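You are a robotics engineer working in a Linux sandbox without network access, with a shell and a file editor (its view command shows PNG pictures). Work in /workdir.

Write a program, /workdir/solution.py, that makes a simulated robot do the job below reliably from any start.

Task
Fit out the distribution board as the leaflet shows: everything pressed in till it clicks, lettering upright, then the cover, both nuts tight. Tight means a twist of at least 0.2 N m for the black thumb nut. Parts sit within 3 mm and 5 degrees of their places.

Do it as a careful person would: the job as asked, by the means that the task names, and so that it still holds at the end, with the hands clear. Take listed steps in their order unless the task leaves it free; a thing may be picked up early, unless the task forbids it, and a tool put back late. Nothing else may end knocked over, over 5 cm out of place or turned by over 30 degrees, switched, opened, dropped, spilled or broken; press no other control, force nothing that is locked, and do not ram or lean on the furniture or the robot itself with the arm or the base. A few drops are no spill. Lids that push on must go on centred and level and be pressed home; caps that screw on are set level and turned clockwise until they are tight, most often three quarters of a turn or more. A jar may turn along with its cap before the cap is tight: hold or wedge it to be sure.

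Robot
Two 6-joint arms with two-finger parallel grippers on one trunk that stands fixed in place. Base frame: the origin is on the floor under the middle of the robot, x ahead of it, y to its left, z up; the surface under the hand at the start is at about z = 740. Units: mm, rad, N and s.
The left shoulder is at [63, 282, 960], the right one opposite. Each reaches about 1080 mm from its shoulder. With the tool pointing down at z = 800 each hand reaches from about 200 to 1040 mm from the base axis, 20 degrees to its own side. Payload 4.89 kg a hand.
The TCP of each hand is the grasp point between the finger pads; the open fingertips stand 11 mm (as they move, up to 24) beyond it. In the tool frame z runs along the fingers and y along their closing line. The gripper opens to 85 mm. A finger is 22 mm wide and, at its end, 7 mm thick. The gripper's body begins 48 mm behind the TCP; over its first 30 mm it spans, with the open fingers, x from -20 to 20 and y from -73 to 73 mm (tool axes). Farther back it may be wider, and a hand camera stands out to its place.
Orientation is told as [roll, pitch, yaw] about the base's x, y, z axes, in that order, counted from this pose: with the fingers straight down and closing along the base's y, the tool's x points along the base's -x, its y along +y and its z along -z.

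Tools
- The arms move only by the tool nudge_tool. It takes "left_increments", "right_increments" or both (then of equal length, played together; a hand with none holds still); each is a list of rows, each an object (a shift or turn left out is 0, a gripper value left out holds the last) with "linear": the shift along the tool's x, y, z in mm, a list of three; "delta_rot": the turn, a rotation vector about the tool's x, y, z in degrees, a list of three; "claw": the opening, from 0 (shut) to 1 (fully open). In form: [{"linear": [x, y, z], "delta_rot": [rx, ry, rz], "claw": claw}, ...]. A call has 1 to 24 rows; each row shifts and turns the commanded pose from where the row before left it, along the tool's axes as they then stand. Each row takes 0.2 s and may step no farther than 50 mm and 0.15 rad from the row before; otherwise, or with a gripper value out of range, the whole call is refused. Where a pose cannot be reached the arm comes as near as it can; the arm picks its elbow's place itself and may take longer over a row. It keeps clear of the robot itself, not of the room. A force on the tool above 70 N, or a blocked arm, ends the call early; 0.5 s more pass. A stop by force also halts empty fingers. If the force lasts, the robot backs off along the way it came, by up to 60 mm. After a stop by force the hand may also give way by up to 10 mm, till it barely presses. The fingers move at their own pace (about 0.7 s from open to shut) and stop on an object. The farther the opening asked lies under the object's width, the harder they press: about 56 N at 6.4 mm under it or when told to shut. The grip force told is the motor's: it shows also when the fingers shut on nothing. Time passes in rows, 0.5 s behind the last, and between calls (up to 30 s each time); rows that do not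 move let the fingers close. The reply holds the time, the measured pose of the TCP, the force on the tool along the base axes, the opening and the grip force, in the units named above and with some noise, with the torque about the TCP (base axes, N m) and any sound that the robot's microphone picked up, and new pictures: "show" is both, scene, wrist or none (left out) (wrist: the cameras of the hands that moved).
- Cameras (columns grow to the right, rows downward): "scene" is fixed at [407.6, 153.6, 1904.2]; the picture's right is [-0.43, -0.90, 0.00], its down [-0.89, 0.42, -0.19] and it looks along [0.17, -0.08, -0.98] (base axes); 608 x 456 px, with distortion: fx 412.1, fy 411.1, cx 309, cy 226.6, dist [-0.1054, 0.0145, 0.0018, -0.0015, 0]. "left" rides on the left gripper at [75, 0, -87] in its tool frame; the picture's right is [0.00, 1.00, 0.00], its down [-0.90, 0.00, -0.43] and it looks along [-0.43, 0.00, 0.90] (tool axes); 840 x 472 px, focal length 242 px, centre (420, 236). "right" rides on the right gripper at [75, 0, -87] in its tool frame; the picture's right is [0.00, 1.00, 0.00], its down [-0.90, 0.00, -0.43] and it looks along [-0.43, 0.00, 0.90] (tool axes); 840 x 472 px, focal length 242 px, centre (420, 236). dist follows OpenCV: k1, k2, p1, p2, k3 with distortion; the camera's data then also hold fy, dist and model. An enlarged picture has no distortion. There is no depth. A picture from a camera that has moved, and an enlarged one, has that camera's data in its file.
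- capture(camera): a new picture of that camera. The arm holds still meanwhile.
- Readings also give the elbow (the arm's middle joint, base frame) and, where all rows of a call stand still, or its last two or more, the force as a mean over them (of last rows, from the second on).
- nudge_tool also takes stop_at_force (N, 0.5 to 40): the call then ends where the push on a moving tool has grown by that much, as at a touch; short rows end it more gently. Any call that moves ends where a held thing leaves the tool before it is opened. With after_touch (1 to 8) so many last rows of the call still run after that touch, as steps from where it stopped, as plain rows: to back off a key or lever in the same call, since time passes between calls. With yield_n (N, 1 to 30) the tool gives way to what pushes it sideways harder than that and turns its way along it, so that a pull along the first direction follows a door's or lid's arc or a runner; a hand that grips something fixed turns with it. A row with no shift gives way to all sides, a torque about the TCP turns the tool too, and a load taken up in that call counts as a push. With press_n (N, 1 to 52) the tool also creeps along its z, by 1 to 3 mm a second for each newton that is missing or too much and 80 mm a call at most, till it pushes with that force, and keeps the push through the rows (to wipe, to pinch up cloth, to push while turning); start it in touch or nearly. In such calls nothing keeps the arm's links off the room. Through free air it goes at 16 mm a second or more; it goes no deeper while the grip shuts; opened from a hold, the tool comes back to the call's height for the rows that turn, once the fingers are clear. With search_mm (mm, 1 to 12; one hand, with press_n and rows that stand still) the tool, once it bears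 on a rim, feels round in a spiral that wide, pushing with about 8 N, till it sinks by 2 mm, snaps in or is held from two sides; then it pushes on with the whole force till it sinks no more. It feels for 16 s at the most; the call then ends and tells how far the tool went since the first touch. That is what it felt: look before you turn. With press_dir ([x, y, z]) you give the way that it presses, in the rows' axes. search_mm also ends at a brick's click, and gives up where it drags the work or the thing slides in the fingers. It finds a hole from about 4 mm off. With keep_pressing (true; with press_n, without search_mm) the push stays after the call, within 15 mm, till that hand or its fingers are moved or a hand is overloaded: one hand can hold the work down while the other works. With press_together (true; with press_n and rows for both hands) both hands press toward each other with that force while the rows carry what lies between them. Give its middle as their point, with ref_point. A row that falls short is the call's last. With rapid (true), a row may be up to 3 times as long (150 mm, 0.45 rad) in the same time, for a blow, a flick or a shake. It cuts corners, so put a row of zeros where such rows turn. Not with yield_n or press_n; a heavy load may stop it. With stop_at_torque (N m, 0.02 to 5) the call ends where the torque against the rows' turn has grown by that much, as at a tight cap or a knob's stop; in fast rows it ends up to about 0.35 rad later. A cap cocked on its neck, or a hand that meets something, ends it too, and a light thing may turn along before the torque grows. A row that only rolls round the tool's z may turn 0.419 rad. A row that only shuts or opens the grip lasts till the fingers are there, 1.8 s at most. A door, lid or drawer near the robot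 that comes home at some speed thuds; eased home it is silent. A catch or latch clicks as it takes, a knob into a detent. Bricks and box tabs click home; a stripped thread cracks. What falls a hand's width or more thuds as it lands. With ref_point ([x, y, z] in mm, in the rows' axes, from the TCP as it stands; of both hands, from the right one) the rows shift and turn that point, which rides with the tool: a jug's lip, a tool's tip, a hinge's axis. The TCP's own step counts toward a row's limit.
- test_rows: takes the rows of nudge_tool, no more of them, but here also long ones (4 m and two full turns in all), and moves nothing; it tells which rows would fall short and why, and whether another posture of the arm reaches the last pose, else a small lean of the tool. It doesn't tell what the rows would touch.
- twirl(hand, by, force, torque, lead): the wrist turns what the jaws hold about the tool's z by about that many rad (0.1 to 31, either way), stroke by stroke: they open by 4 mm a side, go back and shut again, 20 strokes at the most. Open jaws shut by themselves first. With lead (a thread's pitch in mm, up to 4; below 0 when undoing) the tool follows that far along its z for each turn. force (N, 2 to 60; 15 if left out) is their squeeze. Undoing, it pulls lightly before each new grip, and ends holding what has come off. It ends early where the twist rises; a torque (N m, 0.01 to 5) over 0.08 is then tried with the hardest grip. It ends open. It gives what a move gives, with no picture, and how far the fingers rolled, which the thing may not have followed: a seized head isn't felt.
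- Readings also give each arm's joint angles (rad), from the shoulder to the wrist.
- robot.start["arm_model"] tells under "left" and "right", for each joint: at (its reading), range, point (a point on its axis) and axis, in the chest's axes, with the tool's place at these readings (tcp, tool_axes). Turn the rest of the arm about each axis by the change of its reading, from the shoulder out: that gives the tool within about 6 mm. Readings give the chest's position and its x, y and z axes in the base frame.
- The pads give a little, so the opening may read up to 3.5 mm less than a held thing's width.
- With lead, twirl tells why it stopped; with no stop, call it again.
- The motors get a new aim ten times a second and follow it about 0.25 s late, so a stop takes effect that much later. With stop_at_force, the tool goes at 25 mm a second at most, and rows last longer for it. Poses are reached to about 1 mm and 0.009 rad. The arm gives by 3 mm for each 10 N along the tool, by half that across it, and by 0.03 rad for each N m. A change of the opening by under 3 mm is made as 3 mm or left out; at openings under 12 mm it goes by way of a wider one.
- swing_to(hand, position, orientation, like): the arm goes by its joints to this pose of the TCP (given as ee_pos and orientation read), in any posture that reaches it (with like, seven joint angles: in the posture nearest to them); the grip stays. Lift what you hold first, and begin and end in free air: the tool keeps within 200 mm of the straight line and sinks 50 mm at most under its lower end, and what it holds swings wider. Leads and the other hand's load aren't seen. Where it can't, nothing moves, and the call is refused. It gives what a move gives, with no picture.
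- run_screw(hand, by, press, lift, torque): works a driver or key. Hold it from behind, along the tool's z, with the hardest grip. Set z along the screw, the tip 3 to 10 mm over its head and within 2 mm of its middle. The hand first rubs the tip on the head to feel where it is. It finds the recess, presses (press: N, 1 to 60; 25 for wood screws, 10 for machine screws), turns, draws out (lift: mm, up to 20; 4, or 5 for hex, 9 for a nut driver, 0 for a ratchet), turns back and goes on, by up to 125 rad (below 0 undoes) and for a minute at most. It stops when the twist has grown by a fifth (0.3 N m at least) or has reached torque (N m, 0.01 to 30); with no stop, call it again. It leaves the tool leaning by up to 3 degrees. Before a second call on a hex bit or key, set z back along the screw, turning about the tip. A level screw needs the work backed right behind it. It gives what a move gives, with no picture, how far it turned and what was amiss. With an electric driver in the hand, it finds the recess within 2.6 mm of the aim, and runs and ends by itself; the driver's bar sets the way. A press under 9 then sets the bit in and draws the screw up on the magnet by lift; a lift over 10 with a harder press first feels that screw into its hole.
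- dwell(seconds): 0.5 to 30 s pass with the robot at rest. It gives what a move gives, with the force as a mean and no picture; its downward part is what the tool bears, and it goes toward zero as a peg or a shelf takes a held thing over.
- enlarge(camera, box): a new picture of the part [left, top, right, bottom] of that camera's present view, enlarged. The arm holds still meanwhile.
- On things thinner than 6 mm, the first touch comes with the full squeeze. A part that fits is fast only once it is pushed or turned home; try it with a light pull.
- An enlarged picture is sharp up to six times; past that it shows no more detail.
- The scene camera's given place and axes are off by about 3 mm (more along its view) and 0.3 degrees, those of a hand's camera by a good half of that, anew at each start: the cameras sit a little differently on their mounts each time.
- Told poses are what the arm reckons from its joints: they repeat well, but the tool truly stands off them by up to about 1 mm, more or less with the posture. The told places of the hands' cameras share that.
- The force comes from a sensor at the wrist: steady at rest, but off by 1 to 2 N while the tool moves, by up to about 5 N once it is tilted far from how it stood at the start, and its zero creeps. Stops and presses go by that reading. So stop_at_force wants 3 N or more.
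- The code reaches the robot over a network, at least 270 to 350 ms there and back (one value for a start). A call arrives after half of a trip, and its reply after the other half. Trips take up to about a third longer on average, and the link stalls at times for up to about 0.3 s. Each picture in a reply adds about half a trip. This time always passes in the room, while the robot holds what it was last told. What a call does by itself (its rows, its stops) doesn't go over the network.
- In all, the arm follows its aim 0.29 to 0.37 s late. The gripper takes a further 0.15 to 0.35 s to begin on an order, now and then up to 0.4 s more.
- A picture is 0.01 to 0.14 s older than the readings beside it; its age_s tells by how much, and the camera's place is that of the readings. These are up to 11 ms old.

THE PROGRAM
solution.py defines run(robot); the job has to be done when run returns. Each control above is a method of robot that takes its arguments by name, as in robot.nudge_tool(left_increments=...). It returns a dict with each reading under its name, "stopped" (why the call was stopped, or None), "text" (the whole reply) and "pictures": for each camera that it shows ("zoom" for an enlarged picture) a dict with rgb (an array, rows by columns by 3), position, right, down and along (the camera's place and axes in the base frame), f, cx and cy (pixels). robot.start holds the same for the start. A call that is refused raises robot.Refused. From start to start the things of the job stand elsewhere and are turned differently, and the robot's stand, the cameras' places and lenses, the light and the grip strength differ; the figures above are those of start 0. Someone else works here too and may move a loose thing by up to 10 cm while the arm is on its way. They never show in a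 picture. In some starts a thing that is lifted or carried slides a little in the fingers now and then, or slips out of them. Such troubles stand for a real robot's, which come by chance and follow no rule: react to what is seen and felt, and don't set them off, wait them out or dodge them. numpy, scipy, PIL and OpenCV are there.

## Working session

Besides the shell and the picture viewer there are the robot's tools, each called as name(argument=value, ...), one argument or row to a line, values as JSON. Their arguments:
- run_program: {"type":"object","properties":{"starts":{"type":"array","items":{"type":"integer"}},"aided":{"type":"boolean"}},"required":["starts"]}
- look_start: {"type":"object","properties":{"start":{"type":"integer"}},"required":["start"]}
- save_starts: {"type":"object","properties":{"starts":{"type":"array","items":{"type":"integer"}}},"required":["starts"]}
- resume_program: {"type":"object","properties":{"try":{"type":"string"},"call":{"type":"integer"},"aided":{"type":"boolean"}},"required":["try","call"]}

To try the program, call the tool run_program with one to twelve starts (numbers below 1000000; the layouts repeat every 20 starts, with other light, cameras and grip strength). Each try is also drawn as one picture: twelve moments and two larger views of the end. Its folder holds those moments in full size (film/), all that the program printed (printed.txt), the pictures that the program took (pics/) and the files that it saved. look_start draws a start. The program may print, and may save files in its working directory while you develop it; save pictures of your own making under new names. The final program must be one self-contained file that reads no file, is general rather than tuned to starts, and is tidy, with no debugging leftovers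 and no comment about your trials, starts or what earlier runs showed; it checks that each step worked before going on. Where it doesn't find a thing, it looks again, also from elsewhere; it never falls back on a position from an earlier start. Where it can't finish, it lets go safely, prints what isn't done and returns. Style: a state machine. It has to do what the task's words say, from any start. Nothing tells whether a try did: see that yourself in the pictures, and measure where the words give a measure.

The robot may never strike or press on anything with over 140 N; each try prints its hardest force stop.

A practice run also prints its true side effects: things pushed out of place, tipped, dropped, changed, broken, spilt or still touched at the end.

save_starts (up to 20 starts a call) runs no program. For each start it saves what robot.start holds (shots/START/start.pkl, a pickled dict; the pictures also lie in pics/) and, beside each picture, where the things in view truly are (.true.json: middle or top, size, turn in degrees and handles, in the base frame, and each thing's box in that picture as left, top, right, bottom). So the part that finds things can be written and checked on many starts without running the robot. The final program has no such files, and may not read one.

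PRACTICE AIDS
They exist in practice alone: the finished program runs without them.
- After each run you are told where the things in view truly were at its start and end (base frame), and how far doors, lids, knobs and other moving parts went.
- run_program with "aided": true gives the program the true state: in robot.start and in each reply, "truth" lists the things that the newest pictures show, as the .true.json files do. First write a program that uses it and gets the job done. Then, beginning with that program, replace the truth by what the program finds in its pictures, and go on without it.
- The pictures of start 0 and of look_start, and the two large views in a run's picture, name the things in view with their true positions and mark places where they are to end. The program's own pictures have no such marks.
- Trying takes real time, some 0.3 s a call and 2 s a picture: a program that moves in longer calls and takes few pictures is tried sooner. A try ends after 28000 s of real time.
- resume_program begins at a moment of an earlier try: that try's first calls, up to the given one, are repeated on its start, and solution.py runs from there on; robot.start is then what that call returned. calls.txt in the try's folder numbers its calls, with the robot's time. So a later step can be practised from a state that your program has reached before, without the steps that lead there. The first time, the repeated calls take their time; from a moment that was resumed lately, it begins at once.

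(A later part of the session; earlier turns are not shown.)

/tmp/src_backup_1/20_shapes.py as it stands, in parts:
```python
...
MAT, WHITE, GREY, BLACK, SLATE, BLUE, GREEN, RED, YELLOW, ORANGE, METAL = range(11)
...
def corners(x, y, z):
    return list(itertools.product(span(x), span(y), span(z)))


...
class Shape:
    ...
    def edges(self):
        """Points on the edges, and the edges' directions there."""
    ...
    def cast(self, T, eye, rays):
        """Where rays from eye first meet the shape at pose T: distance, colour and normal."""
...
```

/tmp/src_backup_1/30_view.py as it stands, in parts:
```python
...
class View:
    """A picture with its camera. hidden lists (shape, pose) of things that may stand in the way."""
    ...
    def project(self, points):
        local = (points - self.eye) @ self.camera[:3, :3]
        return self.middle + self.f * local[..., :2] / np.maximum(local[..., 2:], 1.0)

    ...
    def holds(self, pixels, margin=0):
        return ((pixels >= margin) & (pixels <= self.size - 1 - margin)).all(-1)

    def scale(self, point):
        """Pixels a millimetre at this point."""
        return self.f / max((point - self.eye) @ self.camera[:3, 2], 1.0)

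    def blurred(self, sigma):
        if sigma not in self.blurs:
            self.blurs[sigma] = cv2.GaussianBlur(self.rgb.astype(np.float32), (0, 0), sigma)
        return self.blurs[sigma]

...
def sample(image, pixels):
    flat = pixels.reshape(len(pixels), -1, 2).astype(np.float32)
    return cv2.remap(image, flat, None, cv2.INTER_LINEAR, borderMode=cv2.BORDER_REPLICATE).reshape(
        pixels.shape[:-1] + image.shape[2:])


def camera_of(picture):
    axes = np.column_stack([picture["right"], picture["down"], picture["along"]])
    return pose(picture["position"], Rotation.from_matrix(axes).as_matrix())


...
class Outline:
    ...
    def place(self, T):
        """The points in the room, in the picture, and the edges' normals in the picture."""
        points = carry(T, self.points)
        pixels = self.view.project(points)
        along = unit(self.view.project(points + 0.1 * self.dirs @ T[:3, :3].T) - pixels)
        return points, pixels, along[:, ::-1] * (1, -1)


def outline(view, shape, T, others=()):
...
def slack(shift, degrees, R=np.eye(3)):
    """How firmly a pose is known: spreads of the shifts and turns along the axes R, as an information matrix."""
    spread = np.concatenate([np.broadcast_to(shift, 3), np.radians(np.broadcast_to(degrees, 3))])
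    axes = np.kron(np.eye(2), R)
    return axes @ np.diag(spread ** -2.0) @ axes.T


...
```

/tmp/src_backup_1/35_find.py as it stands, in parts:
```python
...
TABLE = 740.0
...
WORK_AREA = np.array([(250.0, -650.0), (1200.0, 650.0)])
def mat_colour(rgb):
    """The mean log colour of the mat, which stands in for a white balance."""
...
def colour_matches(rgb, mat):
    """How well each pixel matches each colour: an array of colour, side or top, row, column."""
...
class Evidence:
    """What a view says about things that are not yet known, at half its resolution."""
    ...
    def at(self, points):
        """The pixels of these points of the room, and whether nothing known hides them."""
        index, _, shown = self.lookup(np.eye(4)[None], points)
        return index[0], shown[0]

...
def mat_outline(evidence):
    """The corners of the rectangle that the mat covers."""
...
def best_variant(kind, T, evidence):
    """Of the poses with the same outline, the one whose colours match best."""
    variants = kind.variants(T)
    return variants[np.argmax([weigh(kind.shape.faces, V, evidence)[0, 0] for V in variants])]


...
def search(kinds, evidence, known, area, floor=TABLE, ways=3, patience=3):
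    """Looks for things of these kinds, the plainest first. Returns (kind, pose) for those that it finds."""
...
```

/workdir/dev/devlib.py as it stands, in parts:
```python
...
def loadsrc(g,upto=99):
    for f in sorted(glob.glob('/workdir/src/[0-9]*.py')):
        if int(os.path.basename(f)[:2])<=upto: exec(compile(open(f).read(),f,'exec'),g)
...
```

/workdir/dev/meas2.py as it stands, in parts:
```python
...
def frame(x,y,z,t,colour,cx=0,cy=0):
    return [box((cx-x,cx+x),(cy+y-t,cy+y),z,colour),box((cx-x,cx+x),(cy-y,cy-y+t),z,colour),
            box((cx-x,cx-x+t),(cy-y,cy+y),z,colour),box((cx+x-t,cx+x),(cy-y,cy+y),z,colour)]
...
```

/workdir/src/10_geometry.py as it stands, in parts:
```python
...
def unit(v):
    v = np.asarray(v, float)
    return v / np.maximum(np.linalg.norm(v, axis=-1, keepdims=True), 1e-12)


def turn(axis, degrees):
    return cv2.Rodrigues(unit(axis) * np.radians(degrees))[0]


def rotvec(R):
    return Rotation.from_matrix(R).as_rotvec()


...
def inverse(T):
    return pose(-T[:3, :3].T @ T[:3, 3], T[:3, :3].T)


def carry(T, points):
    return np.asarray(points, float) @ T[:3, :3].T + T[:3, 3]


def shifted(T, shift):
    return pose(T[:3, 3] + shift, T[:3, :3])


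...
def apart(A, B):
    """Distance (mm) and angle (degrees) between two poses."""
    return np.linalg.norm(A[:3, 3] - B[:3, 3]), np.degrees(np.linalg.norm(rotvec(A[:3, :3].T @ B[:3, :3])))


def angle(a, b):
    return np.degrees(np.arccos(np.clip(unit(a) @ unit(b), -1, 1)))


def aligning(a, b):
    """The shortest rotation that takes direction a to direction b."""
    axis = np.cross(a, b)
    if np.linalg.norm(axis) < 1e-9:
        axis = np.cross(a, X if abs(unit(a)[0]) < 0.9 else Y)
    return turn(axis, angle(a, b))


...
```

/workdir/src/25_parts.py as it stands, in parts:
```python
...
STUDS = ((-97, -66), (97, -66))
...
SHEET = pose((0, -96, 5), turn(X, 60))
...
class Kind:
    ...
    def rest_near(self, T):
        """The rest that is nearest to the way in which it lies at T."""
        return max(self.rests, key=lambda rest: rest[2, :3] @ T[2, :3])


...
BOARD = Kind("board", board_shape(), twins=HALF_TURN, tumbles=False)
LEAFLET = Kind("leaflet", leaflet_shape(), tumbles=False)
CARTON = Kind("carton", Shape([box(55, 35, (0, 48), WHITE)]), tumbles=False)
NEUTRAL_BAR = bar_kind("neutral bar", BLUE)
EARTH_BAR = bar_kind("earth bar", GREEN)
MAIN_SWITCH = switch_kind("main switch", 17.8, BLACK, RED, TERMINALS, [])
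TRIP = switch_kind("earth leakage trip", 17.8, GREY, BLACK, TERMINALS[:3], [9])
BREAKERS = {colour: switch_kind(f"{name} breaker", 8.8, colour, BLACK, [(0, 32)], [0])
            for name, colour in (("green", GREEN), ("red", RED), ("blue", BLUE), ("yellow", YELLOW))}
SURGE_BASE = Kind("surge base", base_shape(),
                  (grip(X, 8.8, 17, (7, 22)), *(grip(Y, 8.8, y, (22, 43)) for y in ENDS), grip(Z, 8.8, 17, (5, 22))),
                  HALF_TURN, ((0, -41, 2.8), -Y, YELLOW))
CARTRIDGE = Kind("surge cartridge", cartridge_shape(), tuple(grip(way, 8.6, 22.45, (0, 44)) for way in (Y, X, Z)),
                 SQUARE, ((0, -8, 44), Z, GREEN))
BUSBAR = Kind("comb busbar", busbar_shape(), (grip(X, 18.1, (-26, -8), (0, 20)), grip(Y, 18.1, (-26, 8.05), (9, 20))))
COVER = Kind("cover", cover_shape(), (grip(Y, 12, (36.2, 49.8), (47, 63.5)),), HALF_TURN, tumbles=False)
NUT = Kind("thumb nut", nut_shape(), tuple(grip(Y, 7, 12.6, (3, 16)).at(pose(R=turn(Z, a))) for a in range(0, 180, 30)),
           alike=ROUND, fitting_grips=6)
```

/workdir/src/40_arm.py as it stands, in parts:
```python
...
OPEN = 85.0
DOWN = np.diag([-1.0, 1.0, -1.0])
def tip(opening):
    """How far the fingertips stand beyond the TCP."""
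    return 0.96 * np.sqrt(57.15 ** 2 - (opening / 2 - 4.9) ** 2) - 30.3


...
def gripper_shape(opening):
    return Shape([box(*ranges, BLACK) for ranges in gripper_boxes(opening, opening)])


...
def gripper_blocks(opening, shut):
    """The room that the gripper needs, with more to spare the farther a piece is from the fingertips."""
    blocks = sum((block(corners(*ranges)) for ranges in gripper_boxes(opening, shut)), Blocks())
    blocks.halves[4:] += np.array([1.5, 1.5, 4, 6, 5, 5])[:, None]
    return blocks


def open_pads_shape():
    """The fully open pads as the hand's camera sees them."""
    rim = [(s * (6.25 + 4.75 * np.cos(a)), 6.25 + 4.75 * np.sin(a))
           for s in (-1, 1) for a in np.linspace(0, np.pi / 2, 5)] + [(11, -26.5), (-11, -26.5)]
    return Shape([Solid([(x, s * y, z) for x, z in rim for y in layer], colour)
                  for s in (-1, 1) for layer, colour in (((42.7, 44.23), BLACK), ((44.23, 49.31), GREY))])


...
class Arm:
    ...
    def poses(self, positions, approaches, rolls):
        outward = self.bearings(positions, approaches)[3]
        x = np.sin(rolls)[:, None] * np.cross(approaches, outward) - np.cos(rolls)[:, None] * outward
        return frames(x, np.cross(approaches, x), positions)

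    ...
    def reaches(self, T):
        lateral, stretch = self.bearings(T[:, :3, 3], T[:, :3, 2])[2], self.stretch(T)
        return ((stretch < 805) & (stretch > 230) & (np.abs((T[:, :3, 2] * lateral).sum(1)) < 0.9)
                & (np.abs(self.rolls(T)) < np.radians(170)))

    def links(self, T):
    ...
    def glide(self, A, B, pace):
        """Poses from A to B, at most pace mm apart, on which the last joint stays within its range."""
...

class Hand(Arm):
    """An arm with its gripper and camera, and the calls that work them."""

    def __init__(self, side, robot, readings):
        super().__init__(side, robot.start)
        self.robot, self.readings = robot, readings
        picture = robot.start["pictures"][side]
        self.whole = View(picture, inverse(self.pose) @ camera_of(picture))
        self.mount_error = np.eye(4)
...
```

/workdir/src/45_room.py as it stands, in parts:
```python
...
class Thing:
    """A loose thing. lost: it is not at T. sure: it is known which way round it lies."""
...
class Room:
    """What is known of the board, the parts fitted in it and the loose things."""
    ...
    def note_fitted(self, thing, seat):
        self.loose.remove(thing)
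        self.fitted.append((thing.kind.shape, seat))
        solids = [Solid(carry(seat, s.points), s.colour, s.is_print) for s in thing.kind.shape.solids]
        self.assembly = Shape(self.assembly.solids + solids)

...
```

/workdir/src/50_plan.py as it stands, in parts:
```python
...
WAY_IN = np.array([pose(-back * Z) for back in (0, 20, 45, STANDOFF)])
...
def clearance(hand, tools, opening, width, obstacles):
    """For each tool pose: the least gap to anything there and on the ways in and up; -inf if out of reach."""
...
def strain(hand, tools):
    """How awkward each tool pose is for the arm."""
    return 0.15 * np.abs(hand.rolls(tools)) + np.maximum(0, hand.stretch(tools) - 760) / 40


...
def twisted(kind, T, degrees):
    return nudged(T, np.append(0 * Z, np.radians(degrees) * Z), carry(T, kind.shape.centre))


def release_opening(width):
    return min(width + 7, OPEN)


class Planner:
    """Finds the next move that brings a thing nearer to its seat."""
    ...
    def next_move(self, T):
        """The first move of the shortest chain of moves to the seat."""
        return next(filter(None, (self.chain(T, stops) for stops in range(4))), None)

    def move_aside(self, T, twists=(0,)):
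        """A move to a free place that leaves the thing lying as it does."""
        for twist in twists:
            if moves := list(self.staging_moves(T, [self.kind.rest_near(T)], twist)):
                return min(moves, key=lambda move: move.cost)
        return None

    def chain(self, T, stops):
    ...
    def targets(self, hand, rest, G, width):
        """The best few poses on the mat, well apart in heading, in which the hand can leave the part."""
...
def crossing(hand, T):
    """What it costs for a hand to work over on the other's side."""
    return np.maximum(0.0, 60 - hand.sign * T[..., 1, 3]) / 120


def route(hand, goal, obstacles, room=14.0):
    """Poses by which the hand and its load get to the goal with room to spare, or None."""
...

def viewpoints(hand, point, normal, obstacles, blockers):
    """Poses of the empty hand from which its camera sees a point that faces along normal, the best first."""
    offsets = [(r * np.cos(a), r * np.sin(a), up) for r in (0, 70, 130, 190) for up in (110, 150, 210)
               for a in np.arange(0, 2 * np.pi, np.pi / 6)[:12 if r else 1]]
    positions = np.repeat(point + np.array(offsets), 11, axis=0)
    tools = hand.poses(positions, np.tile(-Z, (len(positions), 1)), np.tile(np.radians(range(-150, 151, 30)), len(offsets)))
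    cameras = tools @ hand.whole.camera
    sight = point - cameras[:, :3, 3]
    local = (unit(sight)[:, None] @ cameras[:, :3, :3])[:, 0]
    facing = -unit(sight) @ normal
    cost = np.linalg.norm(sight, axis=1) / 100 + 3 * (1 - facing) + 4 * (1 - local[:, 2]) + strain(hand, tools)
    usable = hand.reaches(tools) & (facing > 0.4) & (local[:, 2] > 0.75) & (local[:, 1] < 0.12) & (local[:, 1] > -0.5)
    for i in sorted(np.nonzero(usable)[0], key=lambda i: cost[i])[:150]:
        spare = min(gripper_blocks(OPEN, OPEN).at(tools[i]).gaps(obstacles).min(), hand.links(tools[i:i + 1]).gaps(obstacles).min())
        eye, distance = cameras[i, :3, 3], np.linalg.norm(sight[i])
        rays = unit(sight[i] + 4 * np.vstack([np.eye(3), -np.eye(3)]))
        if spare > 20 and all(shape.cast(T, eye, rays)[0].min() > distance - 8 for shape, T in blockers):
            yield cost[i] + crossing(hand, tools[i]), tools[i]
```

```bash
cd /workdir; python3 - <<'E'
s=open('src/40_arm.py').read()
i=s.index("class Hand(Arm):")
s=s[:i]+'''class Blocked(Exception):
    """A hand met something where the way seemed free."""


class Dropped(Exception):
    """The part is no longer between the fingers."""


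class NoWay(Exception):
    """No route leads to a pose."""


@dataclass
class Load:
    """What a hand holds: G is the tool's pose in the part's frame."""
    shape: Shape
    G: np.ndarray
    width: float


class Hand(Arm):
    """An arm with its gripper and camera, and the calls that work them."""

    def __init__(self, side, robot, readings):
        super().__init__(side, robot.start)
        self.robot, self.readings = robot, readings
        picture = robot.start["pictures"][side]
        self.whole = View(picture, inverse(self.pose) @ camera_of(picture))
        self.mount_error = np.eye(4)
        self.load = None
        self.clicks = 0

    def reading(self, name):
        return np.array(self.readings[f"{self.side}_{name}"], float)

    @property
    def pose(self):
        return pose(self.reading("ee_pos"), Rotation.from_euler("xyz", self.reading("orientation")).as_matrix() @ DOWN)

    @property
    def opening(self):
        return float(np.clip(self.reading("opening"), 0, OPEN))

    @property
    def held_pose(self):
        return self.pose @ inverse(self.load.G)

    @property
    def blocks(self):
        """The room that the gripper and its load take, in the tool's frame."""
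        blocks = gripper_blocks(round(self.opening), round(self.opening))
        return blocks + self.load.shape.blocks.at(inverse(self.load.G)) if self.load else blocks

    def note(self, reply):
        self.readings.update({key: value for key, value in reply.items() if key != "pictures"})
        self.clicks += any(line.startswith("heard") and ("snap" in line or "click" in line)
                           for line in reply["text"].splitlines())
        if self.load and self.opening < self.load.width - 7:
            raise Dropped
        return reply

    def send(self, rows, **options):
        return self.note(self.robot.nudge_tool(**{f"{self.side}_increments": rows}, **options))

    def follow(self, poses, **options):
        """Runs through the poses. Tells whether the hand was stopped on the way."""
        for some in np.array_split(poses, -(-len(poses) // 24)):
            steps = [inverse(a) @ b for a, b in zip([self.pose, *some], some)]
            rows = [{"linear": s[:3, 3].tolist(), "delta_rot": np.degrees(rotvec(s[:3, :3])).tolist()} for s in steps]
            if self.send(rows, **options)["stopped"]:
                return True
        return False

    def go(self, goal, pace=40.0):
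        """Goes straight to the goal through free air."""
        for _ in range(3):
            if self.follow(self.glide(self.pose, goal, pace)):
                raise Blocked
            if max(apart(self.pose, goal)) < 2.5:
                return
        raise Blocked

    def feel(self, goal, pace, force):
        """Goes straight toward the goal till it meets this force. Tells whether it did."""
        return self.follow(self.glide(self.pose, goal, pace), stop_at_force=force)

    def creep(self, goal, pace=5.0, force=6.0):
        """Goes to the goal close by other things, ready to stop at a touch."""
        if self.feel(goal, pace, force):
            raise Blocked

    def settle(self, goal, point, within=0.25):
        """Works off what the joints lag, till a point of the tool's frame stands where the goal has it."""
        for _ in range(4):
            if np.linalg.norm((carry(self.pose, point) - carry(goal, point))[:2]) < within and apart(self.pose, goal)[1] < 0.25:
                return
            self.follow(self.glide(self.pose, goal, 10))

    def grip(self, opening):
        if abs(opening - self.opening) > 1.5 or opening == 0:
            self.send([{"claw": float(np.clip(opening / OPEN, 0, 1))}])

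    def let_go(self, opening):
        self.load = None
        self.grip(opening)

    def picture(self, frame):
        picture = self.note(self.robot.enlarge(camera=self.side, box=[float(v) for v in frame]))["pictures"]["zoom"]
        return View(picture, camera_of(picture) @ self.mount_error, [(gripper_shape(round(self.opening)), self.pose)])

    def look(self, points):
        """A picture, enlarged as far as it still holds these points."""
        size = self.whole.size
        pixels = np.clip(self.whole.project(carry(inverse(self.pose), points)), 0, size)
        extent = size * np.clip(((np.ptp(pixels, axis=0) + 12) / size).max(), 1 / 5, 1)
        corner = np.clip((pixels.min(0) + pixels.max(0) - extent) / 2, 0, size - extent)
        return self.picture([*corner, *(corner + extent)])

    def calibrate(self):
        """Finds from the open fingers how the camera truly sits on the gripper. Tells whether they showed well."""
        view = self.picture([260, 200, 580, 380])
        view.hidden = []
        found = fit(open_pads_shape(), self.pose, [view], slack(1.2, 0.15), (4, 2.5, 1.5, 0.8, 0.5))
        if found.quality > 0.5:
            self.mount_error = self.mount_error @ inverse(view.camera) @ self.pose @ inverse(found.T) @ view.camera
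        return found.quality > 0.7
'''
open('src/40_arm.py','w').write(s)
s=open('src/50_plan.py').read()
i=s.index("def viewpoints")
s=s[:i]+'''def viewpoints(hands, point, normal, obstacles, blockers, heights):
    """Hands and poses from which a camera sees a point that faces along normal: the best first, well apart."""
    offsets = [(r * np.cos(a), r * np.sin(a), up) for r in (0, 70, 130, 190) for up in heights
               for a in np.radians(range(0, 360 if r else 1, 30))]
    rolls = np.radians(range(-150, 151, 30))
    positions, offers = np.repeat(point + np.array(offsets), len(rolls), axis=0), []
    for hand in hands:
        tools = hand.poses(positions, np.tile(-Z, (len(positions), 1)), np.tile(rolls, len(offsets)))
        cameras = tools @ hand.whole.camera
        sight = point - cameras[:, :3, 3]
        _, down, ahead = (unit(sight)[:, None] @ cameras[:, :3, :3])[:, 0].T
        facing = -unit(sight) @ normal
        cost = np.linalg.norm(sight, axis=1) / 100 + 7 - 3 * facing - 4 * ahead + strain(hand, tools) + crossing(hand, tools)
        usable = hand.reaches(tools) & (facing > 0.4) & (ahead > 0.75) & (down < 0.12) & (down > -0.5)
        offers += [(cost[i], hand, tools[i], cameras[i, :3, 3]) for i in np.nonzero(usable)[0]]
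    used = []
    for _, hand, tool, eye in sorted(offers, key=lambda offer: offer[0]):
        rays = unit(point - eye + 4 * np.vstack([np.eye(3), -np.eye(3)]))
        if (all(np.linalg.norm(eye - other) > 110 for other in used)
                and (gripper_blocks(OPEN, OPEN).at(tool) + hand.links(tool[None])).gaps(obstacles).min() > 25
                and all(shape.cast(T, eye, rays)[0].min() > np.linalg.norm(point - eye) - 8 for shape, T in blockers)):
            used.append(eye)
            yield hand, tool
'''
open('src/50_plan.py','w').write(s)
E
cat > src/55_leaflet.py <<'E'

# ----------------------------------------------------------------- the steps

@dataclass(eq=False)
class Step:
    """One part to fit: its seat in the board's frame, and how far above that it may first bear."""
    kind: Kind
    seat: np.ndarray
    bears: float = 3.0


RAIL = 14.5
BREAKER_SLOTS = (18, 36, 54, 72)
PLAN_PANEL = corners((55, 146), (8, 82), [0])
PLAN_STRIPS = np.array([(x, 45.7, 0) for x in (105.9, 111.6, 117.3, 123.0)])
PLAN_PAPER = np.array([(x, 21.0, 0) for x in range(82, 120, 3)])
INKS = {GREEN: (-1, 1.4, -0.4), RED: (1.4, -0.8, -0.6), BLUE: (-0.9, -0.3, 1.2), YELLOW: (0.8, 0.6, -1.4)}


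def read_breaker_order(view, sheet):
    """The breakers' colours from left to right in the leaflet's plan view, or None if they don't show plainly."""
    def colours(points):
        return np.log(sample(view.blurred(1.5), view.project(carry(sheet, points))) + 8)

    paper, readings = np.median(colours(PLAN_PAPER), axis=0), []
    for shift, order in itertools.product(np.arange(-2, 2.1, 0.5), itertools.permutations(INKS)):
        inks = np.mean([colours(PLAN_STRIPS + (shift, up, 0)) for up in (-1, 0, 1)], axis=0) - paper
        inks -= inks.mean(1, keepdims=True)
        likeness = (unit(inks) * unit([INKS[colour] for colour in order])).sum(1)
        readings.append(((likeness * np.minimum(1, np.linalg.norm(inks, axis=1) / 0.25)).min(), order))
    score, order = max(readings)
    return order if score > 0.5 else None


def leaflet_steps(breaker_order):
    return [Step(NEUTRAL_BAR, pose((-45, 68, 12))), Step(EARTH_BAR, pose((45, 68, 12))),
            Step(SURGE_BASE, pose((-36, 0, RAIL))), Step(MAIN_SWITCH, pose((-63, 0, RAIL))),
            Step(CARTRIDGE, pose((-36, 0, RAIL + 22))), Step(TRIP, pose((-9, 0, RAIL))),
            *(Step(BREAKERS[colour], pose((x, 0, RAIL))) for colour, x in zip(breaker_order, BREAKER_SLOTS)),
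            Step(BUSBAR, pose((36, -32.5, 49.65))), Step(COVER, pose((0, 0, 28))),
            *(Step(NUT, pose((x, y, 75)), 12.0) for x, y in STUDS)]
E
cat > src/60_job.py <<'E'

# ------------------------------------------------------------------- the job

BIG_THINGS = [BOARD, LEAFLET, COVER]
PARTS = [CARTON, NEUTRAL_BAR, EARTH_BAR, MAIN_SWITCH, SURGE_BASE, CARTRIDGE, TRIP, *BREAKERS.values()]
DARK_PARTS = [BUSBAR, NUT, NUT]
SURVEY_HEIGHT = TABLE + 310
SURVEY_STATIONS = (((520, 130), (825, 170), (825, 430), (520, 400)), ((430, 60), (700, 60), (760, 310), (600, 500)))
WIDE = (140, 0, 700, 315)
TRIES = 14


def around(point, radius):
    return point + radius * np.array(corners(1, 1, [0]))


def levelled(kind, T):
    """T set square on the table, if it is about so."""
    rest = kind.rest_near(T)
    centre = carry(T, kind.shape.centre)
    height = TABLE + carry(rest, kind.shape.centre)[2]
    if angle(rest[2, :3], T[2, :3]) > 6 or abs(centre[2] - height) > 4:
        return T
    R = aligning(T[:3, :3] @ rest[2, :3], Z) @ T[:3, :3]
    return pose((*centre[:2], height) - R @ kind.shape.centre, R)


class Job:
    """The state machine: each state is a method that does one thing, checks it and returns the next state."""

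    def __init__(self, robot):
        self.robot = robot
        readings = dict(robot.start)
        self.hands = [Hand(side, robot, readings) for side in ("left", "right")]
        self.room = Room()
        self.steps = None
        self.surveys = self.tries = self.troubles = 0
        self.thing = self.move = self.seat = self.reason = None

    def run(self):
        state = self.survey
        while state:
            try:
                state = state()
            except Dropped:
                state = self.after_trouble(self.after_drop)
            except (Blocked, NoWay, self.robot.Refused):
                state = self.after_trouble(self.back_off)

    def after_trouble(self, state):
        self.troubles += 1
        return state if self.troubles < 25 else self.fail("the arms kept being stopped") if self.troubles < 28 else None

    def fail(self, reason):
        self.reason = self.reason or reason
        return self.finish

    # -- moving about

    def other(self, hand):
        return self.hands[hand is self.hands[0]]

    def obstacles(self, hand):
        other = self.other(hand)
        held = [self.thing] if hand.load else []
        return self.room.obstacles(*held) + other.blocks.at(other.pose) + other.links(other.pose[None])

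    def travel(self, hand, goal, park_other=True):
        if park_other:
            self.park(self.other(hand))
        ways = route(hand, goal, self.obstacles(hand))
        if ways is None:
            raise NoWay
        for way in ways:
            hand.go(way)

    def park(self, hand):
        goal = pose((450, hand.sign * 500, TABLE + 340), DOWN)
        if apart(hand.pose, goal)[0] > 30:
            self.travel(hand, goal, park_other=False)

    # -- looking

    def refind(self, thing, view):
        """Fits a loose thing anew in a close view. Tells whether it is still about where it was."""
        kind, known = thing.kind, self.room.known(thing)
        found = fit(kind.shape, levelled(kind, thing.T), [view], slack((4, 4, 0.8), (0.5, 0.5, 5)), (5, 2.5, 1.2, 0.8), known)
        if found.quality > 0.5 and found.count > 15:
            thing.T = found.T
            return True
        return False

    def review(self, view, *without):
        """Notes which of the other loose things in this view are gone from their places."""
        for thing in self.room.loose:
            shape = thing.kind.shape
            if thing in without or thing.lost or view.scale(thing.centre) < 0.9:
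                continue
            if view.holds(view.project(carry(thing.T, shape.edges[0]))).mean() > 0.6:
                found = fit(shape, thing.T, [view], slack(2.5, 1.5), (4, 2), self.room.known(thing))
                thing.lost = found.count > 40 and found.quality < 0.3

    def search_for(self, things, views, area, ways):
        """Looks for lost things in these views."""
        evidence = [Evidence(view, self.room.known()) for view in views]
        for group in (BIG_THINGS, PARTS, DARK_PARTS):
            wanted = [thing for thing in things if thing.lost and thing.kind in group]
            for kind, T in search([thing.kind for thing in wanted], evidence, self.room.known(), area, ways=ways):
                thing = next(thing for thing in wanted if thing.lost and thing.kind is kind)
                thing.T, thing.lost, thing.sure = levelled(kind, T), False, False

    # -- states: finding out what there is

    def survey(self):
        """Looks the whole mat over from above, and finds what is not yet known."""
        room, views, first = self.room, [], self.room.board is None
        for hand in self.hands:
            hand.grip(OPEN)
            calibrated = not first
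            for x, y in SURVEY_STATIONS[self.surveys % 2]:
                self.travel(hand, pose((x, hand.sign * y, SURVEY_HEIGHT), DOWN))
                calibrated = calibrated or hand.calibrate()
                views.append(hand.picture(WIDE))
        self.travel(hand, pose((480, -40, SURVEY_HEIGHT), turn(Y, -42) @ DOWN))
        views.append(hand.picture((210, 40, 630, 276)))
        self.surveys += 1
        if first:
            evidence = [Evidence(view) for view in views]
            room.mat = mat_outline(evidence)
            found = search(BIG_THINGS, evidence, [], room.mat)
            room.board = dict(found).get(BOARD)
            if room.board is None:
                return self.survey if self.surveys < 3 else self.fail("the board was not found")
            room.loose = [Thing(kind, dict(found).get(kind), kind not in dict(found))
                          for kind in BIG_THINGS[1:] + PARTS + DARK_PARTS]
        for view in views * (not first):
            self.review(view)
        self.search_for(room.loose, views, room.mat, 3 if first else 6)
        if any(thing.lost for thing in room.loose if thing.kind is not CARTON) and self.surveys < 2:
            return self.survey
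        return self.choose if self.steps else self.read_leaflet

    def read_leaflet(self):
        leaflet = self.room.loose[0]
        if leaflet.lost:
            return self.fail("the leaflet was not found")
        sheet = leaflet.T @ SHEET
        panel = carry(sheet, PLAN_STRIPS.mean(0))
        elsewhere = viewpoints(self.hands, panel, sheet[:3, 2], self.room.obstacles(), self.room.known(leaflet), (150, 220))
        for hand, tool in itertools.chain([(self.hands[1], None)], itertools.islice(elsewhere, 3)):
            if tool is not None:
                self.travel(hand, tool)
            view = hand.look(carry(leaflet.T, LEAFLET.shape.points))
            sheet = fit(LEAFLET.shape, leaflet.T, [view], slack(3, 1), (4, 2, 1), self.room.known(leaflet)).T @ SHEET
            if order := read_breaker_order(hand.look(carry(sheet, PLAN_PANEL)), sheet):
                self.steps = leaflet_steps(order)
                return self.choose
        return self.fail("the leaflet could not be read")

    def choose(self):
        """Takes up the leaflet's next step."""
        if not self.steps:
            return self.finish
        step = self.steps[0]
        seat = (self.room.board @ step.seat)[:3, 3]
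        self.thing = min((thing for thing in self.room.loose if thing.kind is step.kind),
                         key=lambda thing: np.inf if thing.lost else np.linalg.norm(thing.centre - seat))
        self.tries += 1
        if self.tries > TRIES:
            return self.fail(f"the {step.kind.name} could not be fitted")
        if any(thing.lost and thing.T is not None for thing in self.room.loose):
            return self.seek
        if self.thing.lost:
            return self.survey if self.surveys < 6 else self.fail(f"the {step.kind.name} was not found")
        return self.identify if step.kind.mark and not self.thing.sure else self.plan

    def seek(self):
        """Looks from several sides round the place where a lost thing was last."""
        thing = next(thing for thing in self.room.loose if thing.lost and thing.T is not None)
        point, views = np.append(thing.centre[:2], TABLE + 20), []
        area = np.clip(point[:2] + [[-180], [180]], *WORK_AREA)
        for hand, tool in itertools.islice(viewpoints(self.hands, point, Z, self.room.obstacles(), [], (220, 290)), 4):
            self.travel(hand, tool)
            hand.grip(OPEN)
            views.append(hand.look(around(point, 170)))
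            self.review(views[-1])
            if len(views) > 1:
                self.search_for(self.room.loose, views, area, 6)
            if not thing.lost:
                return self.choose
        thing.T = None
        return self.choose

    def identify(self):
        """Finds which way round a nearly symmetric part lies, by looking for its mark."""
        thing, room = self.thing, self.room
        point, normal, colour = thing.kind.mark
        doubtful = list(range(len(thing.kind.twins) + 1))
        untried = list(doubtful)
        while untried and len(doubtful) > 1:
            V = thing.kind.variants(thing.T)[untried.pop(0)]
            sights = viewpoints(self.hands, carry(V, point), V[:3, :3] @ normal, room.obstacles(), room.known(thing),
                                (110, 150, 210))
            hand, tool = next(sights, (None, None))
            if hand is None:
                continue
            self.travel(hand, tool)
            view = hand.look(around(thing.centre, 90))
            if not self.refind(thing, view):
                thing.lost = True
                return self.choose
            variants = thing.kind.variants(thing.T)
            signs = {i: mark_shows(view, thing.kind, variants[i], room.known(thing)) for i in doubtful}
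            doubtful = [i for i in doubtful if signs[i]] or [i for i in doubtful if signs[i] is None] or doubtful
            untried = [i for i in untried if i in doubtful]
        thing.T, thing.sure = thing.kind.variants(thing.T)[doubtful[0]], len(doubtful) == 1
        return self.plan

    # -- states: fetching a part

    def plan(self):
        """Chooses the next move: of the part itself, or of another that hems it in."""
        thing, seat = self.thing, self.steps[0].seat
        planner = Planner(self.room, self.hands, thing, seat)
        self.move = planner.next_move(thing.T) or planner.move_aside(thing.T, (0, 12, -12))
        for other in self.room.loose:
            if (not self.move and other is not thing and other.kind.grips and not other.lost
                    and np.linalg.norm(other.centre - thing.centre) < other.kind.shape.radius + 130
                    and Planner(self.room, self.hands, thing, seat, other).move_aside(thing.T)):
                self.move = Planner(self.room, self.hands, other, seat).move_aside(other.T)
                self.thing = other if self.move else thing
        self.move = self.move or planner.move_aside(thing.T, (24, -24, 36, -36))
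        if not self.move:
            return self.fail(f"the {thing.kind.name} lies where the fingers cannot take it")
        self.seat = inverse(self.room.board) @ self.move.target
        return self.approach

    def grasp_pose(self):
        return twisted(self.thing.kind, self.thing.T, self.move.twist) @ self.move.G

    def approach(self):
        """Stands off the part and looks whether it still lies as planned."""
        thing, move, hand = self.thing, self.move, self.move.hand
        self.travel(hand, self.grasp_pose() @ WAY_IN[-1])
        hand.grip(OPEN)
        view = hand.look(around(thing.centre, thing.kind.shape.radius + 60))
        planned = thing.T
        thing.lost = not self.refind(thing, view)
        self.review(view, thing)
        if thing.kind.twins and not thing.kind.mark and not thing.lost:
            thing.T = best_variant(thing.kind, thing.T, [Evidence(view, self.room.known(thing))])
        if any(t.lost and t.T is not None for t in self.room.loose) or max(apart(planned, thing.T)) > 10:
            return self.choose
        if clearance(hand, self.grasp_pose()[None], move.opening, move.width, self.room.obstacles(thing))[0] < 0.3:
            return self.choose
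        return self.grasp

    def grasp(self):
        thing, move, hand = self.thing, self.move, self.move.hand
        tool = self.grasp_pose()
        hand.grip(move.opening)
        hand.creep(tool @ pose(-35 * Z))
        hand.settle(tool @ pose(-35 * Z), tip(move.width) * Z, 0.5)
        if hand.feel(tool, 3, 5) and apart(hand.pose, tool)[0] > 2.5:
            raise Blocked
        hand.grip(0)
        if not -4 < hand.opening - move.width < 2.5 + abs(move.twist) / 3:
            hand.grip(move.opening)
            raise Blocked
        G = inverse(twisted(thing.kind, thing.T, move.twist)) @ hand.pose
        hand.load = Load(thing.kind.shape, G @ pose((move.G[:3, 3] - G[:3, 3]) @ G[:3, 1] * Y), hand.opening)
        hand.go(shifted(hand.pose, 15 * Z), 5)
        hand.go(shifted(hand.pose, 45 * Z), 20)
        return self.bring if move.fitting else self.set_down

    def see_load(self, points):
        """Takes a picture and finds in it how the part lies in the fingers. Returns it, or None if the part isn't seen."""
        hand, shape = self.move.hand, self.thing.kind.shape
        view = hand.look(np.vstack([carry(hand.held_pose, shape.points), points]))
        prior = slack((3, 0.6, 3), (0.7, 5, 0.7), hand.pose[:3, :3])
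        found = fit(shape, hand.held_pose, [view], prior, (3, 1.5, 0.8, 0.6), self.room.known(self.thing))
        if found.quality < 0.65:
            slides = [pose((x, 0, z + 15), turn(Y, a)) @ pose(-15 * Z)
                      for x in (-6, 0, 6) for z in (-5, 0, 6, 12) for a in (-24, -12, 0, 12, 24)]
            rough = [fit(shape, hand.pose @ slide @ inverse(hand.load.G), [view], prior, (4, 2)) for slide in slides]
            again = fit(shape, max(rough, key=lambda f: f.quality).T, [view], prior, (1.5, 0.8, 0.6))
            found = again if again.quality > found.quality + 0.05 else found
        if found.quality < 0.45:
            return None
        hand.load.G = inverse(found.T) @ hand.pose
        view.hidden.append((shape, found.T))
        return view

    def set_down(self):
        """Stands the part on the mat and lets go."""
        thing, hand, target = self.thing, self.move.hand, self.move.target
        self.travel(hand, shifted(target, 40 * Z) @ hand.load.G)
        self.see_load(around(carry(target, thing.kind.shape.centre), 40))
        hand.go(shifted(target, 30 * Z) @ hand.load.G, 10)
        if not hand.feel(shifted(target, 4 * Z) @ hand.load.G, 3, 5):
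            hand.feel(shifted(target, -14 * Z) @ hand.load.G, 0.8, 4)
        thing.T = levelled(thing.kind, hand.held_pose)
        hand.let_go(min(hand.opening + 12, OPEN))
        hand.go(hand.pose @ pose(-25 * Z), 8)
        hand.go(hand.pose @ pose(-55 * Z), 25)
        return self.choose

    def put_aside(self):
        """Finds a free place for the part in the hand, to take it anew."""
        hand, kind = self.move.hand, self.thing.kind
        planner = Planner(self.room, self.hands, self.thing, self.steps[0].seat)
        for rest in sorted(kind.rests, key=lambda rest: -rest[2, :3] @ hand.held_pose[2, :3])[:2]:
            for target, _ in planner.targets(hand, rest, hand.load.G, hand.load.width):
                self.move = replace(self.move, target=target, fitting=False)
                return self.set_down
        return self.fail("there is no free place on the mat")

    # -- states: fitting a part

    def over_seat(self, aside, up):
        return self.room.board @ shifted(self.seat, (aside, 0, up)) @ self.move.hand.load.G

    def way_down(self):
        """The height from which the part comes down freely, and how far aside and how low it may come so."""
        hand, obstacles = self.move.hand, self.room.obstacles(self.thing)
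        heights = np.arange(120, 9, -3)

        def lowest(aside, room):
            gaps = hand.blocks.at([self.over_seat(aside, up) for up in heights]).gaps(obstacles, 20)
            free = np.minimum.accumulate(gaps.reshape(len(heights), -1).min(1)) > room
            return heights[max(free.sum() - 1, 0)]

        low = min(((aside, lowest(aside, 2.8)) for aside in (0, 4, -4)), key=lambda way: way[1] + 3 * abs(way[0]))
        return lowest(low[0], 15), low

    def see_seat(self):
        """Finds the part in the fingers and the board in one picture."""
        view = self.see_load(carry(self.room.board, np.clip(around(self.seat[:3, 3], 70), -120, 120)))
        if view is None:
            return False
        found = fit(self.room.assembly, self.room.board, [view], slack((2, 2, 1.5), (0.25, 0.25, 0.6)), (3, 1.5, 0.8, 0.6))
        if found.quality > 0.45:
            self.room.board = found.T
        return found.quality > 0.45

    def fingers_fit(self):
        hand = self.move.hand
        return clearance(hand, self.over_seat(0, 0)[None], release_opening(hand.load.width), hand.load.width,
                         self.room.obstacles(self.thing))[0] > -0.3

    def bring(self):
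        """Carries the part over its seat."""
        high, (aside, _) = self.way_down()
        self.travel(self.move.hand, self.over_seat(aside, high))
        self.misses = 0
        return self.insert if self.see_seat() and self.fingers_fit() else self.put_aside

    def insert(self):
        """Lowers the part into its seat till it bears."""
        hand, step = self.move.hand, self.steps[0]
        high, (aside, low) = self.way_down()
        hand.go(self.over_seat(aside, max(low, hand.held_pose[2, 3] - (self.room.board @ self.seat)[2, 3])), 10)
        if not hand.feel(self.over_seat(aside, low), 5, 6) and self.see_seat() and self.fingers_fit():
            foot = inverse(hand.load.G)[:3, 3]
            if aside:
                hand.feel(self.over_seat(0, low), 2, 8)
            hand.settle(self.over_seat(0, low), foot)
            if not hand.feel(self.over_seat(0, step.bears + 1), 2, 6):
                hand.feel(self.over_seat(0, -4), 0.6, 5)
            if self.height() < step.bears:
                return self.screw if step.kind is NUT else self.press
        hand.go(shifted(hand.pose, (high - self.height()) * Z), 10)
        self.misses += 1
        return self.insert if self.misses < 3 and self.see_seat() and self.fingers_fit() else self.put_aside

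    def height(self):
        """How far the part in the hand stands above its seat."""
        return (inverse(self.room.board @ self.seat) @ self.move.hand.held_pose)[2, 3]

    def press(self):
        """Pushes the part home till it clicks."""
        hand = self.move.hand
        hand.clicks = 0
        hand.feel(shifted(hand.pose, -24 * Z), 1.0, 15 if self.thing.kind is COVER else 40)
        if not hand.clicks and self.thing.kind is not COVER:
            hand.send([{}] * 12, press_n=52)
            hand.send([{}] * 6, press_n=1)
        self.thing.T = hand.held_pose
        hand.let_go(release_opening(hand.load.width))
        return self.verify

    def screw(self):
        hand = self.move.hand
        self.thing.T, hand.load = hand.held_pose, None
        for _ in range(4):
            reply = hand.note(self.robot.twirl(hand=hand.side, by=25, force=20, torque=0.4, lead=1.0))
            if reply["stopped"]:
                break
        return self.verify

    def verify(self):
        """Draws the hand back and looks whether the part sits in its place."""
        hand, thing, room = self.move.hand, self.thing, self.room
        hand.go(hand.pose @ pose(-25 * Z), 6)
        hand.go(hand.pose @ pose(-50 * Z), 25)
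        hand.grip(OPEN)
        shape, seat = thing.kind.shape, room.board @ self.seat
        view = hand.look(np.vstack([carry(seat, shape.points), around(seat[:3, 3], 60)]))
        board = fit(room.assembly, room.board, [view], slack(1.5, 0.3), (2, 1, 0.6), [(shape, seat)]).T
        found = fit(shape, board @ self.seat, [view], slack(2, 2), (3, 1.5, 0.8, 0.6), [(room.assembly, board)])
        distance, tilt = apart(found.T, board @ self.seat)
        print('VERIFY', found.quality, found.count, show(inverse(board @ self.seat) @ found.T), 'clicks', hand.clicks)
        room.note_fitted(thing, self.seat)
        self.steps.pop(0)
        self.tries = 0
        return self.choose

    # -- states: when something goes wrong

    def after_drop(self):
        hand = self.move.hand
        self.thing.T, self.thing.lost = hand.held_pose, True
        hand.load = None
        hand.go(shifted(hand.pose, 60 * Z), 20)
        return self.choose

    def back_off(self):
        """Draws back from an unexpected touch, and has what lies there looked at anew."""
        hand = self.move.hand if self.move else None
        if hand and hand.pose[2, 3] < TABLE + 160:
            hand.go(shifted(hand.pose, 70 * Z) if hand.load else hand.pose @ pose(-70 * Z), 10)
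        if hand and hand.load:
            return self.put_aside
        if self.thing in self.room.loose:
            self.thing.lost = True
        return self.choose if self.steps else self.survey

    def finish(self):
        for hand in self.hands:
            if not hand.load:
                self.park(hand)
        if self.reason:
            left = ", ".join(step.kind.name for step in self.steps) if self.steps else "everything"
            print(f"Not done, because {self.reason}. Still to fit: {left}.")
        else:
            print("The board is fitted out.")


def run(robot):
    Job(robot).run()
E
cat >> src/35_find.py <<'E'


def mark_shows(view, kind, T, known):
    """Whether the kind's mark shows where it should at the pose T; None if that spot can't be seen."""
    point, normal, colour = kind.mark
    point, normal = carry(T, point), T[:3, :3] @ normal
    pixels = view.project(point + np.vstack([0 * Z, 0.8 * np.eye(3), -0.8 * np.eye(3)]))
    if (unit(view.eye - point) @ normal < 0.3 or not view.holds(pixels, 3).all()
            or view.cast(view.hidden + known, pixels)[0].min() < np.linalg.norm(view.eye - point)):
        return None
    matches = colour_matches(sample(view.blurred(0.8), pixels), mat_colour(view.rgb))
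    return bool(np.median(matches[colour].max(0)) > 0.25)
E
cat > dev/hooks.py <<'E'


# ---- development hooks (not part of the final program)
import time as _time, traceback as _tb, pickle as _pk
np.set_printoptions(suppress=True, precision=2, linewidth=200)
def show(T): return f"{T[:3,3].round(2)} rot {np.degrees(rotvec(T[:3,:3])).round(2)}"
_J=[None]; _n=[0]; _t0=_time.time(); _calls=[0]; _pics=[0]
def _wrap_state(name):
    f=getattr(Job,name)
    def g(self,*a):
        _J[0]=self
        try: _pk.dump(dict(state=name,board=self.room.board,mat=self.room.mat,fitted=[s for _,s in self.room.fitted],loose=[(t.kind.name,t.T,t.lost,t.sure) for t in self.room.loose],cal=[h.mount_error for h in self.hands],calls=_calls[0]),open('states.pkl','ab'))
        except Exception: pass
        print(f"== {name} [{self.thing.kind.name if self.thing else ''}] t={self.hands[0].readings['time']:.0f} call={_calls[0]} real={_time.time()-_t0:.0f}",flush=True)
        try: r=f(self,*a)
        except Exception as e:
            print('!! EXC',type(e).__name__,e,[f'{x.name}:{x.lineno}' for x in _tb.extract_tb(e.__traceback__) if x.name!='g'],flush=True); raise
        if name=='plan' and self.move:
            m=self.move;a=self.grasp_pose();b=m.target@m.G
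            print(f"   move {self.thing.kind.name} at {self.thing.centre.round()} {m.hand.side} w{m.width:.0f}/{m.opening:.0f} tilt {angle(a[:3,2],-Z):.0f}>{angle(b[:3,2],-Z):.0f} twist {m.twist} cost {m.cost:.1f} tip {carry(m.G,tip(m.width)*Z).round(1)} to {'seat' if m.fitting else m.target[:2,3].round()}")
        if name in('survey','seek'): print('   ',[(t.kind.name,None if t.T is None else t.centre.round().tolist(),round(t.T[2,2],1) if t.T is not None else '') for t in self.room.loose if name=='survey'],'LOST',[t.kind.name for t in self.room.loose if t.lost])
        if name=='read_leaflet' and self.steps: print('   ',[s.kind.name for s in self.steps[6:10]])
        return r
    g.__name__=name
    setattr(Job,name,g)
for _s in 'survey read_leaflet choose seek identify plan approach grasp set_down put_aside bring insert press push screw verify after_drop back_off finish check'.split():
    if hasattr(Job,_s): _wrap_state(_s)
_note=Hand.note
def _note2(self,reply):
    _calls[0]+=1
    extra=[l for l in reply['text'].split('\n') if l and not l.startswith(('left_','right_','chest','time','left joints','right joints'))]
    if 'zoom' in (reply.get('pictures') or {}): _pics[0]+=1
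    elif extra: print('   >',self.side,np.array(reply[self.side+'_ee_pos']),'F',np.array(reply[self.side+'_contact_force']),'M',np.array(reply[self.side+'_ft_torque']),'w',reply[self.side+'_opening'],[e.replace('the force on the tool changed by as much as was asked; the commanded pose now lies on the row\'s line, as far along as the tool got','touch')[:420] for e in extra])
    return _note(self,reply)
Hand.note=_note2
_fit=fit
def fit(shape,T,views,prior,windows=(3.0,1.5,0.8),others=()):
    r=_fit(shape,T,views,prior,windows,others)
    caller=_tb.extract_stack()[-2].name
    if caller in('refind','see_load','see_seat','verify','calibrate','read_leaflet') or (caller=='review' and r.quality<0.45 and r.count>40):
        print(f"   fit {caller} pic{_calls[0]} r{shape.radius:.0f} q {r.quality:.2f} n {r.count} moved {show(inverse(T)@r.T)} sd {r.spread[:3].round(2) if r.spread is not None else None}")
        v=views[0];im=getattr(v,'_im',None)
        if im is None: im=v._im=v.rgb[:,:,::-1].copy()
        l=outline(v,shape,r.T,others)
        if len(l.points):
            for p,s in zip(l.place(r.T)[1],l.strong): cv2.circle(im,(int(p[0]*16),int(p[1]*16)),14,(255,0,255) if s else (0,255,255),-1,cv2.LINE_AA,4)
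        cv2.imwrite(f'fit{_calls[0]:04d}.jpg',im,[1,85])
    return r
_height=Job.height
def _h2(self):
    r=_height(self);print('   height',show(inverse(self.room.board@self.seat)@self.move.hand.held_pose),'F',self.move.hand.reading('contact_force'));return r
Job.height=_h2
_grip=Hand.grip
def _g2(self,o):
    _grip(self,o)
    if o==0: print('   gripped',self.opening,self.reading('grasp_force'),self.reading('contact_force'))
Hand.grip=_g2
_ms=mark_shows
def mark_shows(*a):
    r=_ms(*a);print('   mark',r);return r
E
dev/build.sh 99 dev/hooks.py; cd dev;  python3 - <<'E'
from label import *; loadsrc(globals(),55)
for i in range(20):
    V=survey(i,[8]);F=dict(pickle.load(open(f'../data/found{i}.pkl','rb')))
    f=fit(LEAFLET.shape,F['leaflet'],V,slack(3,1),(4,2,1));print(read_breaker_order(V[0],f.T@SHEET),end=' ')
E
```

```text
2000 solution.py
(6, 7, 5, 8) (6, 7, 5, 8) (6, 7, 5, 8) (6, 7, 5, 8) (6, 7, 5, 8) (6, 7, 5, 8) (6, 7, 5, 8) (6, 7, 5, 8) (6, 7, 5, 8) (6, 7, 5, 8) (6, 7, 5, 8) (6, 7, 5, 8) (6, 7, 5, 8) (6, 7, 5, 8) (6, 7, 5, 8) (6, 7, 5, 8) (6, 7, 5, 8) (6, 7, 5, 8) (6, 7, 5, 8) (6, 7, 5, 8) 
```

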